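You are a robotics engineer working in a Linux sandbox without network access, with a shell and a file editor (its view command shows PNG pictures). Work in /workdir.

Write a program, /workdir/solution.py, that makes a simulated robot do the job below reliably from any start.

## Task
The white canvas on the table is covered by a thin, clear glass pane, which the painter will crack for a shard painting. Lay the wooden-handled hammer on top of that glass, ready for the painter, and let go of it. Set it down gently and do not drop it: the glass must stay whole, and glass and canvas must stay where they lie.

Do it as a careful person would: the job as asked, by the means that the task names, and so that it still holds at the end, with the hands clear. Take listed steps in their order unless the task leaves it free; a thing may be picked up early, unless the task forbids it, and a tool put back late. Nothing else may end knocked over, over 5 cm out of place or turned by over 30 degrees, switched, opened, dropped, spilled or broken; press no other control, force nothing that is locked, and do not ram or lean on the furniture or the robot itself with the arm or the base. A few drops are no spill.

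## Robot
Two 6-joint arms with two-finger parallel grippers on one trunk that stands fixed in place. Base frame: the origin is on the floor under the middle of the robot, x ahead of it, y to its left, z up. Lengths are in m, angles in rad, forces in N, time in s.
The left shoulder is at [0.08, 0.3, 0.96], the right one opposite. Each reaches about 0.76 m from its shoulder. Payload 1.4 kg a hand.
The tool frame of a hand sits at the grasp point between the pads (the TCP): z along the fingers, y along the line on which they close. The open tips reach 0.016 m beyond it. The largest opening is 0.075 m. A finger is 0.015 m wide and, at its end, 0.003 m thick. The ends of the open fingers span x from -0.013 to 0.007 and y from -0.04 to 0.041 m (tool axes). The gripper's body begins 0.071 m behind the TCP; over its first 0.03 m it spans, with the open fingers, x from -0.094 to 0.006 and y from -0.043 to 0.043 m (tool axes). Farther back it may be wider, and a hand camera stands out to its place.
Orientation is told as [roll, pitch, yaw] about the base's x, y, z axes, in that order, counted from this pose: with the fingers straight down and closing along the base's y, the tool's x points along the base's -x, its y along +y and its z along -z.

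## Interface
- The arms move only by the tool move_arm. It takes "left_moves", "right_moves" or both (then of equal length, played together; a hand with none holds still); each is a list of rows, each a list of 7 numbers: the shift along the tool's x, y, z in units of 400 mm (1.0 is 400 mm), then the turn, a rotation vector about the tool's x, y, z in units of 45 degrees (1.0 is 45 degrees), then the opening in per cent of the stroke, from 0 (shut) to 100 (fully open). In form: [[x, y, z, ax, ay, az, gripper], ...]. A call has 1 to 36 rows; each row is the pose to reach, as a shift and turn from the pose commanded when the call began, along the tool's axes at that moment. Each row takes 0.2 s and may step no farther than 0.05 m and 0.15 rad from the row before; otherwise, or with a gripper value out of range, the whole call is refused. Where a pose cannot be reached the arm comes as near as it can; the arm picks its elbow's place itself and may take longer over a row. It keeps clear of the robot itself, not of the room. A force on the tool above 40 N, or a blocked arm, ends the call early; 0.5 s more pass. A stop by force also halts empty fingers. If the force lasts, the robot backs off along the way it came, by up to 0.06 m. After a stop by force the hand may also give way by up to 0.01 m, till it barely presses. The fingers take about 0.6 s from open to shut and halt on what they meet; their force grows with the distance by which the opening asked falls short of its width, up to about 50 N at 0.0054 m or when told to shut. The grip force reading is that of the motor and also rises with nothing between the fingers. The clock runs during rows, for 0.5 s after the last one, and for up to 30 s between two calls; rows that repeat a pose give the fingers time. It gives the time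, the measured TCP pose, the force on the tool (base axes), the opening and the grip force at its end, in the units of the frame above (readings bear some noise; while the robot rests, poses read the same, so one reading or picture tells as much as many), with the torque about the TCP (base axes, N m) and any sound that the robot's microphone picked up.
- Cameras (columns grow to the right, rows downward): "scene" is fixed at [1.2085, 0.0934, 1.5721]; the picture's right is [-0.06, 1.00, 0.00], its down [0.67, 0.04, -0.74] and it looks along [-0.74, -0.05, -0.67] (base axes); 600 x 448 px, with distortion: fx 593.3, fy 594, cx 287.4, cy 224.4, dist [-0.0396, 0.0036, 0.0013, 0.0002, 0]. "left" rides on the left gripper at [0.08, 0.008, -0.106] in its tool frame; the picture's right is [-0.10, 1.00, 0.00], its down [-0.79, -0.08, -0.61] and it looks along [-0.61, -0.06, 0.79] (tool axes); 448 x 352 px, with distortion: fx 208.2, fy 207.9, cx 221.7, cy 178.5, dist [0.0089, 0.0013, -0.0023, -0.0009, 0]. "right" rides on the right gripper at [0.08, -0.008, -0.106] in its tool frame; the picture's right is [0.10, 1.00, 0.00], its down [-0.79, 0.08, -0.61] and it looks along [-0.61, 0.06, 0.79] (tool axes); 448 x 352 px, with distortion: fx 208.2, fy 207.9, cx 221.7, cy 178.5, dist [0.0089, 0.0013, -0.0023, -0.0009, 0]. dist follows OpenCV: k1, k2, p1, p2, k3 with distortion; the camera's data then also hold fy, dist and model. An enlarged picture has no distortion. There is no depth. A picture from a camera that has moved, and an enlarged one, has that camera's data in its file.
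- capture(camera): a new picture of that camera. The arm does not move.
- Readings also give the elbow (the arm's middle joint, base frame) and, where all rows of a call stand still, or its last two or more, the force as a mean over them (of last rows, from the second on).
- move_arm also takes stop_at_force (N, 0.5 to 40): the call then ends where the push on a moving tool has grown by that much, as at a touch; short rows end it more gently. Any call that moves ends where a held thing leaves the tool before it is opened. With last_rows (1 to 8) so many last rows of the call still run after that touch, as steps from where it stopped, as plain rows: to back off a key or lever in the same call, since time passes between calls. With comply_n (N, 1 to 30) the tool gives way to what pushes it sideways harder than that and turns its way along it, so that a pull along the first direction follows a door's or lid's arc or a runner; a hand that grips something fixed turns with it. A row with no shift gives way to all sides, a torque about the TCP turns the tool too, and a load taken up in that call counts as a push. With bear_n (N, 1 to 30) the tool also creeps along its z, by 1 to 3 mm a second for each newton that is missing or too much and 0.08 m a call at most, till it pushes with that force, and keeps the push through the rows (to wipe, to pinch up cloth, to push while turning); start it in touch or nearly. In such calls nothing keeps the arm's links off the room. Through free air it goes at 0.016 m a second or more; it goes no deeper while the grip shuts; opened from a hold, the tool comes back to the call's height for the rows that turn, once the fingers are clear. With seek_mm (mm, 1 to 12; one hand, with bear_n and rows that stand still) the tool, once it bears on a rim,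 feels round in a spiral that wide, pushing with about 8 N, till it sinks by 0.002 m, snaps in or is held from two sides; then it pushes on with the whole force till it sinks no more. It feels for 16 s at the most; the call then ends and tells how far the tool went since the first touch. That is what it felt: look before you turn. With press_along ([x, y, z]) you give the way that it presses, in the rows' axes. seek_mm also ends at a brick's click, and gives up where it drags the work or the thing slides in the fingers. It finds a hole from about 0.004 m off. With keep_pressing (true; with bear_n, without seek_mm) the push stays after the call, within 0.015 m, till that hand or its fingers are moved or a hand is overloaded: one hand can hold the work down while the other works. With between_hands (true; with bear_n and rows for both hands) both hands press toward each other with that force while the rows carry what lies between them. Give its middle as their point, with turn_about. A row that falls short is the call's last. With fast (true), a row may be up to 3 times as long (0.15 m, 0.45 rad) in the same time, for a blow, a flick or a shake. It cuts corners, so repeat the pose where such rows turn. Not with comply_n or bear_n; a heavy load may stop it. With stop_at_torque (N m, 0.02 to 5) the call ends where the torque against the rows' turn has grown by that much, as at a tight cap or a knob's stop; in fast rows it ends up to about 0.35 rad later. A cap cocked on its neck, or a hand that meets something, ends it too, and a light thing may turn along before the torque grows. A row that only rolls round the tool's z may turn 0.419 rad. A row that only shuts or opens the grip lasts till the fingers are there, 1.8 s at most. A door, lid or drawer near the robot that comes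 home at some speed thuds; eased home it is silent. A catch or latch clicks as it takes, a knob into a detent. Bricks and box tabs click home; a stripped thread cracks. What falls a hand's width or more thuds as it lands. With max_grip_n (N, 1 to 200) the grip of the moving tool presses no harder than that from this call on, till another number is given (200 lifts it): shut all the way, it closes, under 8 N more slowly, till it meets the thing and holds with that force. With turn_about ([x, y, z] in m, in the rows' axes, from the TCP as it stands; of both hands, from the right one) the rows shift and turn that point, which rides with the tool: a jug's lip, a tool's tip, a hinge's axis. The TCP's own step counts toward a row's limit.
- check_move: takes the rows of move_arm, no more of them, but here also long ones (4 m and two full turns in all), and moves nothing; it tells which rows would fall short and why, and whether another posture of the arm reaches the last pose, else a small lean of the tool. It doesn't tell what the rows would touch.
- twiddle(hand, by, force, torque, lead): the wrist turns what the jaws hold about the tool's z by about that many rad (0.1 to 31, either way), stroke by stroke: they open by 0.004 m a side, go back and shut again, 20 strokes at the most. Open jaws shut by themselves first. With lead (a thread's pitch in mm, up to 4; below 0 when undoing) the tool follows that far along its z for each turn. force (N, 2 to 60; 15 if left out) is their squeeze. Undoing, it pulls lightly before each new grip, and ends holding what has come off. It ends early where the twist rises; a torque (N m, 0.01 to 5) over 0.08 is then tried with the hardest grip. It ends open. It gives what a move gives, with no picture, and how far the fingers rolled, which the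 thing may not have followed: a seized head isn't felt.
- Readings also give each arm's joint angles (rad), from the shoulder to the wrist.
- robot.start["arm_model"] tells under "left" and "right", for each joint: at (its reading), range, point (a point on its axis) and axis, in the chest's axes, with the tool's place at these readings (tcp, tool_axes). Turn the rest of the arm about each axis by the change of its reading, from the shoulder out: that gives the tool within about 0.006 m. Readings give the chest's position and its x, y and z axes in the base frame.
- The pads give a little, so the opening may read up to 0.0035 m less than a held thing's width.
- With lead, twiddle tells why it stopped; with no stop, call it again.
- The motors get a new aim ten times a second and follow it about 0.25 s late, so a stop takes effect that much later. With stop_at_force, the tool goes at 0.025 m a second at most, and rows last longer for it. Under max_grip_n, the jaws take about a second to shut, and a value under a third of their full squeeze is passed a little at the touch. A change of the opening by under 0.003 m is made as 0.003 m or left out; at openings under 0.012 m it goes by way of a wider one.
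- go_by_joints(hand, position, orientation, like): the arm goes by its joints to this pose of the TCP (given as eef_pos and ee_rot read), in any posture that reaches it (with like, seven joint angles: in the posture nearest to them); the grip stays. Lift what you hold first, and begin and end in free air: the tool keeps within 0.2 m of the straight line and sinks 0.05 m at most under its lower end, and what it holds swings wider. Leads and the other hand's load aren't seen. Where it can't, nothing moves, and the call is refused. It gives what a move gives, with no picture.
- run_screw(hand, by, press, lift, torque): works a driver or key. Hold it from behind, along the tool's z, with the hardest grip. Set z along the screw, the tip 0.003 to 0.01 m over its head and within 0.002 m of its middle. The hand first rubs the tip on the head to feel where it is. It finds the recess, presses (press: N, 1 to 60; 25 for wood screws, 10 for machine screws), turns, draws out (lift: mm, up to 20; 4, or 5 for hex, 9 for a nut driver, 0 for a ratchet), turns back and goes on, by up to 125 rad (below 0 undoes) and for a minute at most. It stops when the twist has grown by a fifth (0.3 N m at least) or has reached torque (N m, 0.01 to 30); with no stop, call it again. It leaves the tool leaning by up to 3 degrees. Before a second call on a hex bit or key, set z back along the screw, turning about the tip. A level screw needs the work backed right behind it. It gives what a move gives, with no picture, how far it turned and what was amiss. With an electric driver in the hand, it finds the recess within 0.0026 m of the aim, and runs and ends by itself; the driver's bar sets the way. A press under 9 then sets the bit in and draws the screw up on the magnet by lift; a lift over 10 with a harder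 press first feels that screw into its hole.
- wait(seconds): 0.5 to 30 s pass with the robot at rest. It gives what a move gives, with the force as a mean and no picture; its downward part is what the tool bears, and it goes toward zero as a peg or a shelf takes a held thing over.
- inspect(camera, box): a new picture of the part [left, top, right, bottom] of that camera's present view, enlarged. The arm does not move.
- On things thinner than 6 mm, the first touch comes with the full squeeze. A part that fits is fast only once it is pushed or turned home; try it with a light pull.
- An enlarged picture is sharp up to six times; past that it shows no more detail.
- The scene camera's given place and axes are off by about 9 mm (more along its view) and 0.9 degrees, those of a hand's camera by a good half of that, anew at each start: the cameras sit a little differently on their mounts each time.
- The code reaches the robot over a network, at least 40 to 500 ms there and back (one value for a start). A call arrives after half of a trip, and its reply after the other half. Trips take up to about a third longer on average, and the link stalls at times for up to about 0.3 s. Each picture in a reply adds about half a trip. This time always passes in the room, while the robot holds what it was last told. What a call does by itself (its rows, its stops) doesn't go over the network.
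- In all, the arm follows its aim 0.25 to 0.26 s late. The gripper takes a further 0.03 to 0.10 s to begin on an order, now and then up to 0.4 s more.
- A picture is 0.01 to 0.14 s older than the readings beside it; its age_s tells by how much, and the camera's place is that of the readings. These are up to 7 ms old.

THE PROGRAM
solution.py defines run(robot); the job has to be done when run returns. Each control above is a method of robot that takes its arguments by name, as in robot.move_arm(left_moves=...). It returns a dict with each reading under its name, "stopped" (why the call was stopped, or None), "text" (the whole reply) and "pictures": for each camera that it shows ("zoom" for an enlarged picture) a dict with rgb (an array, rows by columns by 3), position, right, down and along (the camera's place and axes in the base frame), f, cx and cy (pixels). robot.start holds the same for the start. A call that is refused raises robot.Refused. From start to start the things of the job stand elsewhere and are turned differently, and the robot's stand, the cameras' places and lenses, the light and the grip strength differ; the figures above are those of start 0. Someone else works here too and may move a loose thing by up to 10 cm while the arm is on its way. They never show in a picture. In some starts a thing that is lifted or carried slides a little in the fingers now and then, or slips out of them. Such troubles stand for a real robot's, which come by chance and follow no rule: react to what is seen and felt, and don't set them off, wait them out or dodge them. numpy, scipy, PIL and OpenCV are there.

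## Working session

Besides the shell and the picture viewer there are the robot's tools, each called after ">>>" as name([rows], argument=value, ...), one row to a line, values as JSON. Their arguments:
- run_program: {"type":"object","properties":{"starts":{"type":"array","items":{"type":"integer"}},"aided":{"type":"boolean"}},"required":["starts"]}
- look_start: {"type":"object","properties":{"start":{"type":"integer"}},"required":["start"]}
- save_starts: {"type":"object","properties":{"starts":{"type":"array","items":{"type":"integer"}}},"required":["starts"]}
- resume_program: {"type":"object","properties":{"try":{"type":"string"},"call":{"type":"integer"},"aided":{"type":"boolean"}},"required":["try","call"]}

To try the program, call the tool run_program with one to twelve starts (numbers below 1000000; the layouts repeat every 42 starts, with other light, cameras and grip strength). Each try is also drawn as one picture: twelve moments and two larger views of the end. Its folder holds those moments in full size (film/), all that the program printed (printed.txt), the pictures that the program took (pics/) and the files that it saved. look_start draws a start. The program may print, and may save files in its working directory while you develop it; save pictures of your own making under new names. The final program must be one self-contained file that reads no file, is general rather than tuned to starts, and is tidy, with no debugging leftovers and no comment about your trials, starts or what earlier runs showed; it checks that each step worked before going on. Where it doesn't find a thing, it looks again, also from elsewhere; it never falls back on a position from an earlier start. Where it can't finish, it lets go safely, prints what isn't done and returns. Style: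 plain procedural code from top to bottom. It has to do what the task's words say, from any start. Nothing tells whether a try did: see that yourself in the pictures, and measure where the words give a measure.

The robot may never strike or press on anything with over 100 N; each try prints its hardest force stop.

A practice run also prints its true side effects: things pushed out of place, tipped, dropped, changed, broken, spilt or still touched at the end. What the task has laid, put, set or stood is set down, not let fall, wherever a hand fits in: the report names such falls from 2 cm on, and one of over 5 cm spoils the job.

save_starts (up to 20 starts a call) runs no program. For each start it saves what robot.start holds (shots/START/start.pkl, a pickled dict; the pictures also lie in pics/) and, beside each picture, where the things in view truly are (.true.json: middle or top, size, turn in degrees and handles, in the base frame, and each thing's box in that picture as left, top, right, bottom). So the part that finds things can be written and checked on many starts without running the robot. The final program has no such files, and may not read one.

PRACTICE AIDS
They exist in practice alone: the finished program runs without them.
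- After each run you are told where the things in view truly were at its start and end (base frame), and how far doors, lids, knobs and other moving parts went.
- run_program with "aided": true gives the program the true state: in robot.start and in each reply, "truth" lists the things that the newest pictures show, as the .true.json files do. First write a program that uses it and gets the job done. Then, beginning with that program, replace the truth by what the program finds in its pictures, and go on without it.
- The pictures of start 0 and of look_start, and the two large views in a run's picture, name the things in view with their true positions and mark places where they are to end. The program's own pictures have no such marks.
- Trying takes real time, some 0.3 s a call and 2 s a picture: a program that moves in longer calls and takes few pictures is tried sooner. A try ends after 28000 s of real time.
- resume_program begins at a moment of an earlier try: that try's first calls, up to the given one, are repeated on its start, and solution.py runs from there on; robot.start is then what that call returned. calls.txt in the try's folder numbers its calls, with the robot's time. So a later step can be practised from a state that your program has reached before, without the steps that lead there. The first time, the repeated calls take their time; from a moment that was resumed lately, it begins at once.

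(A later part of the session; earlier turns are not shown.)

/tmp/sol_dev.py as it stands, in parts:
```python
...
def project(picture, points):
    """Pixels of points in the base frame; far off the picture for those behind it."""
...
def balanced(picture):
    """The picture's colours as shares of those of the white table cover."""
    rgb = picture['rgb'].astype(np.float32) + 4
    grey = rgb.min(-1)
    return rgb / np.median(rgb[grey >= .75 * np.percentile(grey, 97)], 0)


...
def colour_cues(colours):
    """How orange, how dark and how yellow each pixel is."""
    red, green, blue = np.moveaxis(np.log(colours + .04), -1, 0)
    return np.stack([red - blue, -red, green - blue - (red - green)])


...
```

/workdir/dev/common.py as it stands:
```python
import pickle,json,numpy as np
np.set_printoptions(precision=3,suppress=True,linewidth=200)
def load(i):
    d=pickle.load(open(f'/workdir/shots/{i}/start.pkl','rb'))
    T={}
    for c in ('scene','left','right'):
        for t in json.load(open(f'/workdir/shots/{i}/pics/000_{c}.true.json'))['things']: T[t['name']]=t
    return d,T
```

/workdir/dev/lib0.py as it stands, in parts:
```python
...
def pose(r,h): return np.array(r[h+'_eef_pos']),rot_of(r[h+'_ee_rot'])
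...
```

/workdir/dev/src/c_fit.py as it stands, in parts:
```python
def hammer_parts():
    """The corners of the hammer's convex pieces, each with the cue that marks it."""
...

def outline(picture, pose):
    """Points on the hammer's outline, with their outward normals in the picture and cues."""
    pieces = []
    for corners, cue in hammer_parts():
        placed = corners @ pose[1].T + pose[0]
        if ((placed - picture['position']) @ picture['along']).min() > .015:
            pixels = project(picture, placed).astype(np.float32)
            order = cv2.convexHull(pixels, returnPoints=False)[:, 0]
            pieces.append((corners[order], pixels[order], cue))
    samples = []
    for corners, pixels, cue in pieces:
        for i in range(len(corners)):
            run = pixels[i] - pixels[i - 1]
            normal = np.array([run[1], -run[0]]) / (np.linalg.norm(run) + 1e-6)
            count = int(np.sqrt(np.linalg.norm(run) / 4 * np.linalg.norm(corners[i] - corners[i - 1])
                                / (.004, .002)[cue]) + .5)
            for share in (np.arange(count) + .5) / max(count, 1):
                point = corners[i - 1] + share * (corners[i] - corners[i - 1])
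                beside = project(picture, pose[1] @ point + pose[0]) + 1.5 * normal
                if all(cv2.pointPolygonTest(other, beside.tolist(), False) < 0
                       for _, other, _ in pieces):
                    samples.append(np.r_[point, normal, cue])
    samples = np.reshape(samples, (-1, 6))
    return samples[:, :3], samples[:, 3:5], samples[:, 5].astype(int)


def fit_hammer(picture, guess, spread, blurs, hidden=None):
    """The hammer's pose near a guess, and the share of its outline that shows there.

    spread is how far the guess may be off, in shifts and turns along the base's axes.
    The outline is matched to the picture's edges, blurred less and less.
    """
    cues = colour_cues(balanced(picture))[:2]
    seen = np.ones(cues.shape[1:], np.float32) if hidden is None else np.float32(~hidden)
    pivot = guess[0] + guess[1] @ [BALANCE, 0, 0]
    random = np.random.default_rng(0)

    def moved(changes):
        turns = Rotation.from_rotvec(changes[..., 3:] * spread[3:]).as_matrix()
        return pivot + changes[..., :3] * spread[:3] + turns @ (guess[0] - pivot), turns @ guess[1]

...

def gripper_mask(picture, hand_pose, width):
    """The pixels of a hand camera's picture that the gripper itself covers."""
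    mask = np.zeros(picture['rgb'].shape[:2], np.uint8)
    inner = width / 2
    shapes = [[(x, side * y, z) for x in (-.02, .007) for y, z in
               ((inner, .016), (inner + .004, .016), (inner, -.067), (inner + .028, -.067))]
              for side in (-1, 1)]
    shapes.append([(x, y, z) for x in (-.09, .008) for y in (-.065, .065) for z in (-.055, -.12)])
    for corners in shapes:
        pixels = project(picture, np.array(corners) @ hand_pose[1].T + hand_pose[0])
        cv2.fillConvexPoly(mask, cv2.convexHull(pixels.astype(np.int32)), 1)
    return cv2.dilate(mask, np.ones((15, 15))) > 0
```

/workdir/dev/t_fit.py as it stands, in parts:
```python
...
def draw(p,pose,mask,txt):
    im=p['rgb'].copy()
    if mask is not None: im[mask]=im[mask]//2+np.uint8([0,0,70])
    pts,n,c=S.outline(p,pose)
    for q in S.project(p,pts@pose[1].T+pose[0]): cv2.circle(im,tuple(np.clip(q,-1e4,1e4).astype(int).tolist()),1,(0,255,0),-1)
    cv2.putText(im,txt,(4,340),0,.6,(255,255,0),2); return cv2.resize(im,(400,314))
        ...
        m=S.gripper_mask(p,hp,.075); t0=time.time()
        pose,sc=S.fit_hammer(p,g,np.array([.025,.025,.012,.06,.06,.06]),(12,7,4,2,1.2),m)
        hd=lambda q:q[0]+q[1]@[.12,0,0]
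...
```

View /workdir/pics/t_fit.png

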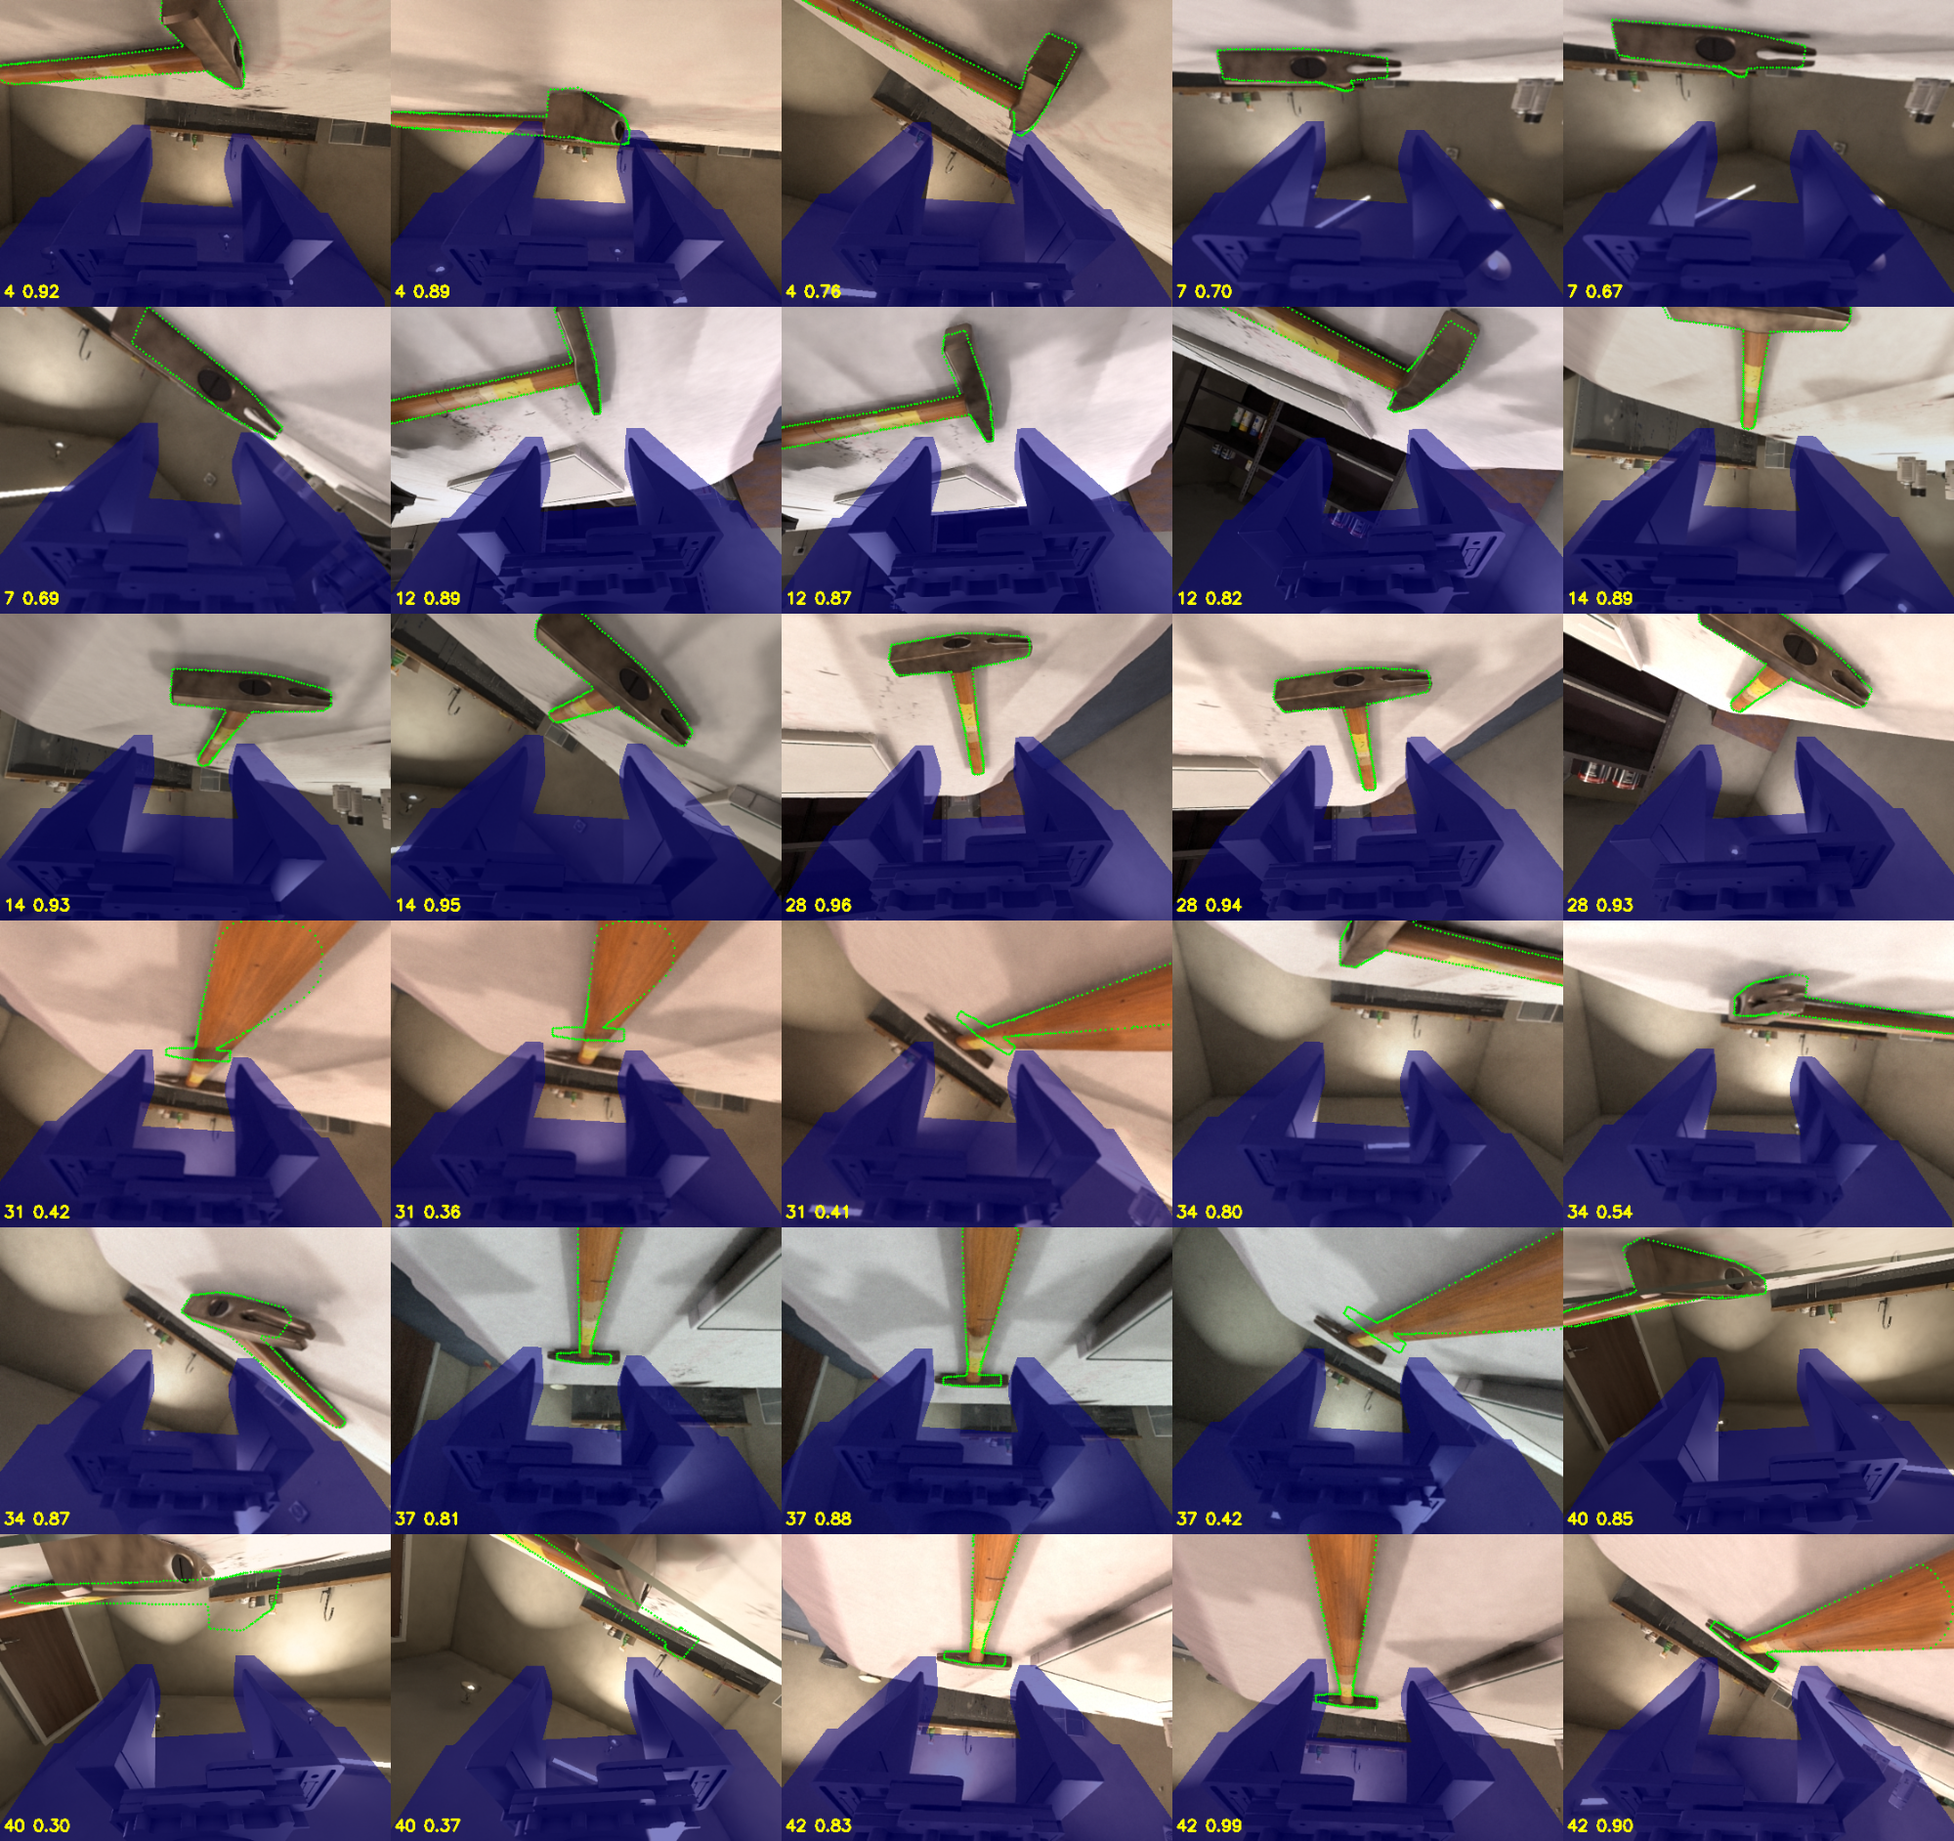

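```bash
cd /workdir/dev/src; python3 - <<'E'
s=open('c_fit.py').read()
a=s.index('def outline'); b=s.index('def gripper_mask')
new='''def outline(picture, pose):
    """Points on the hammer's outline, with their outward normals in the picture and cues."""
    pieces = []
    for corners, cue in hammer_parts():
        placed = corners @ pose[1].T + pose[0]
        if ((placed - picture['position']) @ picture['along']).min() > .01:
            pixels = project(picture, placed).astype(np.float32)
            order = cv2.convexHull(pixels, returnPoints=False)[:, 0]
            pieces.append((corners[order], pixels[order], cue))
    samples = []
    for corners, pixels, cue in pieces:
        for i in range(len(corners)):
            run = pixels[i] - pixels[i - 1]
            length = np.linalg.norm(run) + 1e-6
            normal = np.array([run[1], -run[0]]) / length
            count = int(min(length, 2.2 * np.sqrt(length)) * (1 if cue or length > 20 else .5))
            for share in (np.arange(count) + .5) / max(count, 1):
                point = corners[i - 1] + share * (corners[i] - corners[i - 1])
                beside = project(picture, pose[1] @ point + pose[0]) + 1.5 * normal
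                if all(cv2.pointPolygonTest(other, beside.tolist(), False) < 0
                       for _, other, _ in pieces):
                    samples.append(np.r_[point, normal, cue])
    return np.reshape(samples, (-1, 6))


def sample(image, pixels):
    pixels = pixels.astype(np.float32)
    return cv2.remap(image, pixels[..., 0], pixels[..., 1], cv2.INTER_LINEAR)


def fit_hammer(picture, guess, spread, blurs, hidden=None):
    """The hammer's pose near a guess, and the share of its outline that shows there.

    spread is how far the guess may be off, in shifts and turns along the base's axes.
    The outline is matched to the picture's edges, which are blurred less and less.
    """
    cues = colour_cues(balanced(picture))[:2]
    seen = np.ones(cues.shape[1:], np.float32) if hidden is None else np.float32(~hidden)
    pivot = guess[0] + guess[1] @ [BALANCE, 0, 0]
    random = np.random.default_rng(0)

    def moved(changes):
        turns = Rotation.from_rotvec(changes[..., 3:] * spread[3:]).as_matrix()
        return pivot + changes[..., :3] * spread[:3] + turns @ (guess[0] - pivot), turns @ guess[1]

    def pixels_of(changes, edge):
        positions, rotations = moved(changes)
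        return project(picture, edge[:, :3] @ rotations.swapaxes(1, 2) + positions[:, None])

    def contrast(changes, edge, images, blur):
        pixels, across = pixels_of(changes, edge), 1.2 * blur * edge[:, 3:5]
        inner, outer = sample(images, pixels - across), sample(images, pixels + across)
        step = np.where(edge[:, 5] == 0, (inner - outer)[..., 0], (inner - outer)[..., 1])
        return np.where(inner[..., 2] * outer[..., 2] > .99, np.tanh(step / .6), .2)

    mean, scatter = np.zeros(6), np.eye(6)
    for blur in blurs:
        weight = cv2.GaussianBlur(seen, (0, 0), blur) + 1e-3
        images = np.dstack([cv2.GaussianBlur(cue * seen, (0, 0), blur) / weight for cue in cues]
                           + [seen])
        edge = outline(picture, moved(mean))
        if len(edge):
            edge = edge[sample(seen, pixels_of(mean[None], edge))[0] > .99]
        if len(edge) < 30:
            return guess, 0.
        slopes = pixels_of(mean + 1e-3 * np.eye(6), edge) - pixels_of(mean[None], edge)
        slopes = (slopes * edge[:, 3:5]).sum(-1) / 1e-3
        scatter += np.linalg.inv(slopes @ slopes.T / len(edge) / blur ** 2 + np.eye(6))
        for _ in range(8):
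            changes = random.multivariate_normal(mean, scatter, 600)
            score = contrast(changes, edge, images, blur).mean(1) - .004 * (changes ** 2).sum(1)
            elite = changes[np.argsort(score)[-40:]]
            scatter = .3 * scatter + .7 * (elite - mean).T @ (elite - mean) / len(elite)
            mean = elite.mean(0)
    shown = contrast(mean[None], edge, images, blur)[0] > .25
    return moved(mean), shown.mean()


'''
open('c_fit.py','w').write(s[:a]+new+s[b:])
E
cd /workdir; sed -i 's/pts,n,c=S.outline(p,pose)/pts=S.outline(p,pose)[:,:3]/; s/(12,7,4,2,1.2)/(12,8,5,3,2,1.2)/' dev/t_fit.py; python3 dev/t_fit.py > /tmp/a0; python3 dev/t_fit.py 1 >/tmp/a1; paste /tmp/a0 /tmp/a1 | column -t -s$'\t'
```

```text
bash: column: command not found
```

View /workdir/pics/t_fit.png

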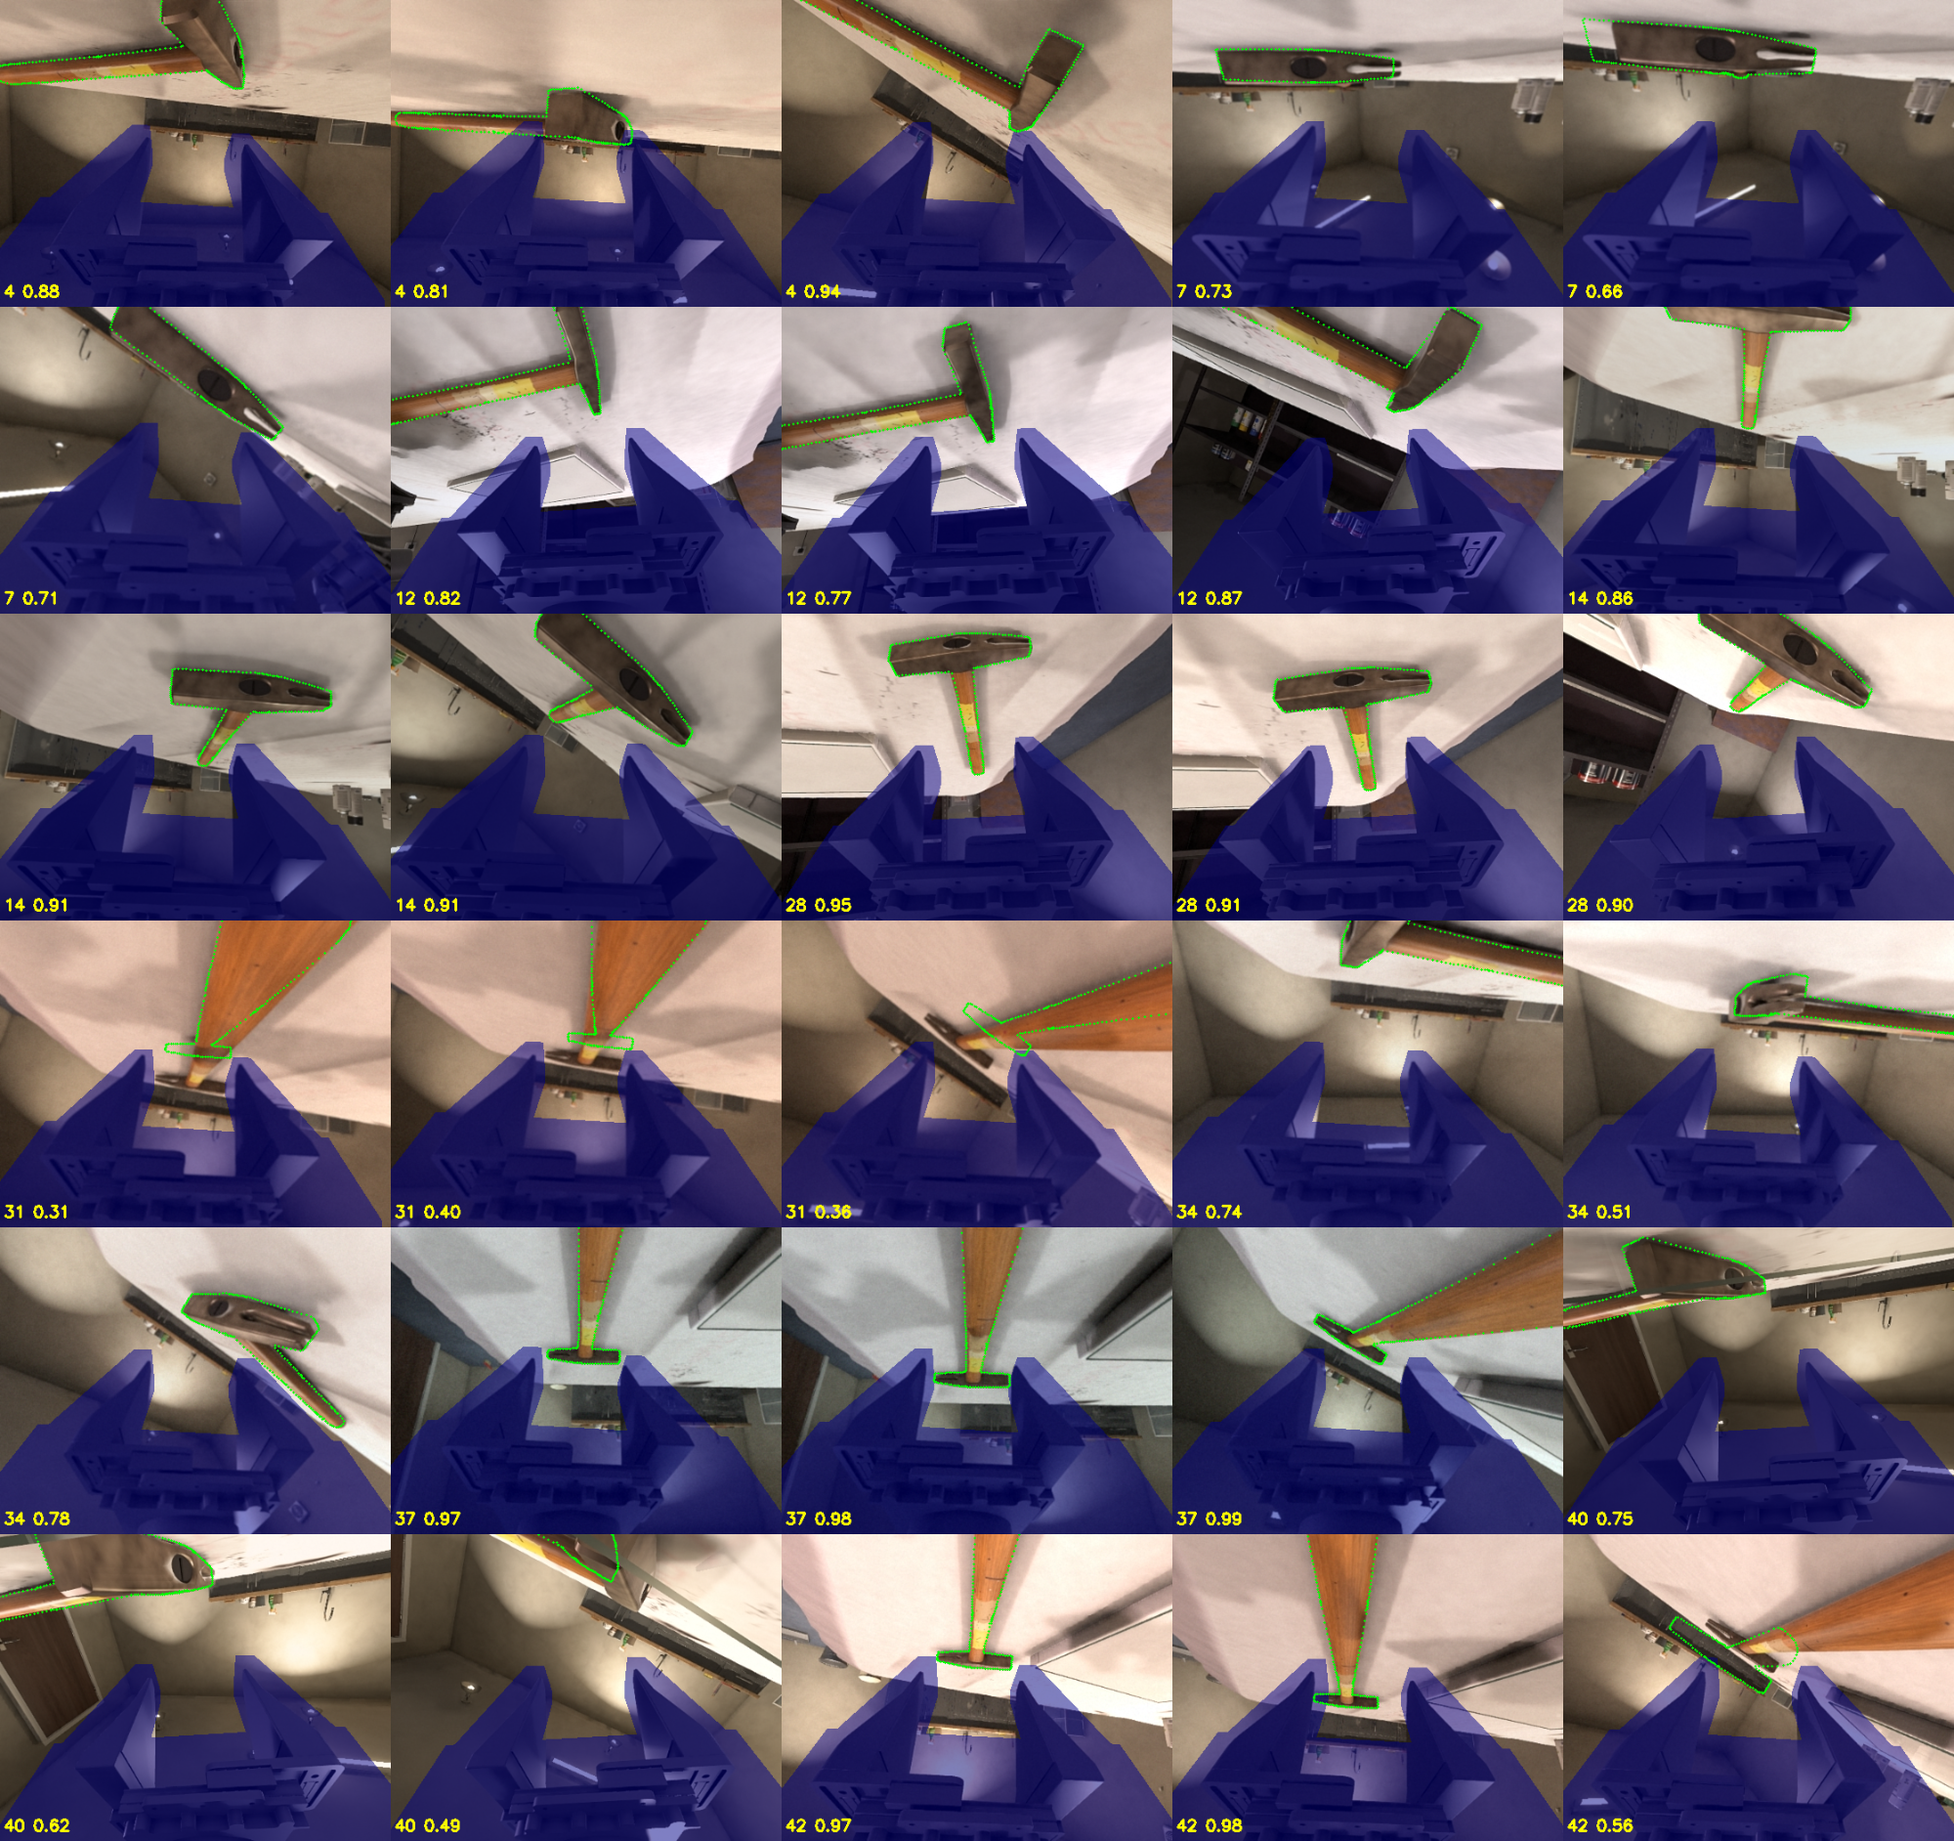

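```bash
cd /workdir/dev/src; python3 - <<'E'
s=open('c_fit.py').read()
a=s.index('    mean, scatter = np.zeros(6), np.eye(6)'); b=s.index('def gripper_mask')
new='''    def refine(mean):
        scatter = .3 * np.eye(6)
        for blur, images in zip(blurs, pyramid):
            edge = outline(picture, moved(mean))
            if len(edge):
                edge = edge[sample(seen, pixels_of(mean[None], edge))[0] > .99]
            if len(edge) < 30:
                return -np.inf, 0., mean
            slopes = pixels_of(mean + 1e-3 * np.eye(6), edge) - pixels_of(mean[None], edge)
            slopes = (slopes * edge[:, 3:5]).sum(-1) / 1e-3
            scatter += np.linalg.inv(slopes @ slopes.T / len(edge) / blur ** 2 + np.eye(6))
            for _ in range(7):
                changes = random.multivariate_normal(mean, scatter, 500)
                score = contrast(changes, edge, images, blur).mean(1) - .004 * (changes ** 2).sum(1)
                elite = changes[np.argsort(score)[-35:]]
                scatter = .3 * scatter + .7 * (elite - mean).T @ (elite - mean) / len(elite)
                mean = elite.mean(0)
        shown = (contrast(mean[None], edge, images, blur)[0] > .25).sum() / max(len(edge), 100)
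        return shown + score.max(), shown, mean

    pyramid = [np.dstack([cv2.GaussianBlur(cue * seen, (0, 0), blur)
                          / (cv2.GaussianBlur(seen, (0, 0), blur) + 1e-3) for cue in cues] + [seen])
               for blur in blurs]
    fits = [refine(np.zeros(6)), refine(np.zeros(6))]
    while len(fits) < 8 and max(fit[1] for fit in fits) < .9:
        fits.append(refine(random.normal(size=6)))
    _, shown, best = max(fits, key=lambda fit: fit[0])
    return moved(best), shown


'''
open('c_fit.py','w').write(s[:a]+new+s[b:])
E
cd /workdir; export OMP_NUM_THREADS=1; python3 dev/t_fit.py > /tmp/a0 & python3 dev/t_fit.py 1 >/tmp/a1; wait; paste /tmp/a0 /tmp/a1 | expand -t 62
```

```text
4 right 0.89 [15.  8. 34.] [ 0.4 -5.  -1.6] 1.7s              4 right 0.89 [15.  8. 34.] [ 0.4 -4.9 -1.6] 2.4s
4 right 0.84 [ 5.  8. 24.] [ 0.6 -5.1 -1.3] 2.9s              4 right 0.83 [ 5.  8. 24.] [ 0.6 -5.  -1.5] 3.1s
4 right 0.91 [ 3.  8. 24.] [-0.7 -2.4 -2.1] 2.5s              4 right 0.94 [ 3.  8. 24.] [-0.7 -2.4 -2.2] 0.8s
7 right 0.76 [  4. -11.  17.] [-1.9 -0.5 -2.8] 2.1s           7 right 0.76 [  4. -11.  17.] [-1.8 -0.7 -2.6] 2.1s
7 right 0.75 [ 3. -9. 15.] [-1.8 -1.3 -4.1] 2.0s              7 right 0.71 [ 2. -8. 13.] [-1.9  1.8 -1.6] 2.0s
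7 right 0.72 [ 4. -8. 18.] [-2.  -0.5 -0.8] 1.9s              7 right 0.72 [ 4. -8. 18.] [-2.  -0.8 -0.5] 1.6s
12 left 0.82 [13. -4. -3.] [ 1.2 -1.1 -3.5] 3.0s              12 left 0.83 [13. -4. -3.] [ 1.2 -1.  -3.5] 3.0s
12 left 0.78 [17. -5. -7.] [ 2.2 -3.2 -2.9] 3.2s              12 left 0.80 [13. -5. -4.] [ 1.3 -1.2 -3.7] 3.0s
12 left 0.86 [11.  1.  5.] [ 2.4 -1.5 -2.7] 2.7s              12 left 0.87 [10.  1.  5.] [ 2.4 -1.2 -2.7] 1.5s
14 right 0.88 [-11.  -7.  -4.] [ 5.7 -0.9 -0.1] 2.1s          14 right 0.86 [-2. -6.  1.] [-0.2  0.7 -0.5] 2.0s
14 right 0.91 [ 1. -9.  0.] [-0.2  0.7  0.1] 0.7s             14 right 0.91 [ 1. -9.  0.] [-0.2  0.7  0.1] 0.6s
14 right 0.91 [ 2. -6.  4.] [-0.4  0.6  0.1] 0.7s             14 right 0.91 [ 2. -6.  4.] [-0.4  0.6  0.1] 0.6s
28 left 0.95 [ -2.  -7. -11.] [ 0.9  2.1 -0.9] 0.8s           28 left 0.95 [ -2.  -7. -11.] [ 1.   2.1 -0.9] 0.7s
28 left 0.92 [ -0.  -6. -10.] [ 0.2  2.2 -0.9] 0.7s           28 left 0.91 [ -0.  -6. -10.] [ 0.2  2.2 -1. ] 0.7s
28 left 0.90 [ 5. -6. -9.] [-0.1  2.2 -1.7] 2.6s              28 left 0.91 [ 5. -6. -9.] [-0.1  2.2 -1.7] 1.6s
31 right 0.38 [67. 20. 54.] [-0.9  0.5  1.1] 2.4s             31 right 0.39 [67. 19. 54.] [-1.   0.5  1. ] 2.4s
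31 right 0.59 [-37.   5.  62.] [  3.7 -14.3  -1.1] 2.5s       31 right 0.57 [-41.   5.  62.] [  4.2 -14.4  -1.1] 2.4s
31 right 0.53 [-11.  31.  16.] [2.8 2.2 7. ] 1.8s             31 right 0.91 [34. 19. 32.] [ 4.  -4.   1.3] 1.0s
34 right 0.74 [35.  5. 16.] [-1.4 -2.9 -2.3] 1.5s             34 right 0.75 [36.  5. 16.] [-1.3 -3.  -2. ] 1.4s
34 right 0.76 [18. 28. 20.] [ 1.3  3.  -3.4] 2.3s             34 right 0.75 [18. 28. 20.] [ 1.3  3.  -3.3] 2.4s
34 right 0.78 [18.  8. 17.] [-0.4 -2.8 -0.9] 2.4s             34 right 0.78 [18.  8. 17.] [-0.4 -2.8 -1. ] 2.6s
37 right 0.97 [27.  7. 16.] [-2.  -2.1  1.2] 0.6s             37 right 0.97 [26.  7. 16.] [-2.  -2.1  1.2] 0.7s
37 right 0.92 [36.  6. 10.] [-1.9 -2.   1.3] 1.1s             37 right 0.98 [18.  6. 15.] [-1.7 -2.6  1.5] 0.6s
37 right 0.99 [20.  9. 25.] [-2.4 -3.6  0.4] 0.9s             37 right 0.99 [22.  9. 25.] [-2.4 -3.6  0.5] 0.7s
40 left 0.74 [ 6. -6. 22.] [-0.5 -3.9 -2.1] 2.8s              40 left 0.76 [ 4. -6. 22.] [-0.7 -3.7 -2.8] 2.6s
40 left 0.63 [ 6. -8. 19.] [-0.7 -3.2 -4.1] 2.0s              40 left 0.63 [ 6. -9. 19.] [-0.9 -3.1 -4.8] 2.5s
40 left 0.44 [17. 41. 27.] [ 6.4  1.1 -2.7] 1.5s              40 left 0.54 [23.  2. 16.] [-6.3 11.6 -4.3] 1.6s
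42 right 0.97 [12.  3. 18.] [ 0.8 -0.5  0.3] 0.6s             42 right 0.97 [13.  3. 18.] [ 0.7 -0.4  0.3] 0.6s
42 right 0.98 [15.  2. 17.] [ 0.1 -1.  -0.1] 0.6s             42 right 0.98 [19.  2. 17.] [ 0.1 -0.8 -0. ] 0.6s
42 right 0.95 [16.  7. 23.] [ 0.2 -1.8  1.2] 0.6s             42 right 0.98 [12.  6. 24.] [ 0.2 -2.   0.9] 0.7s
```

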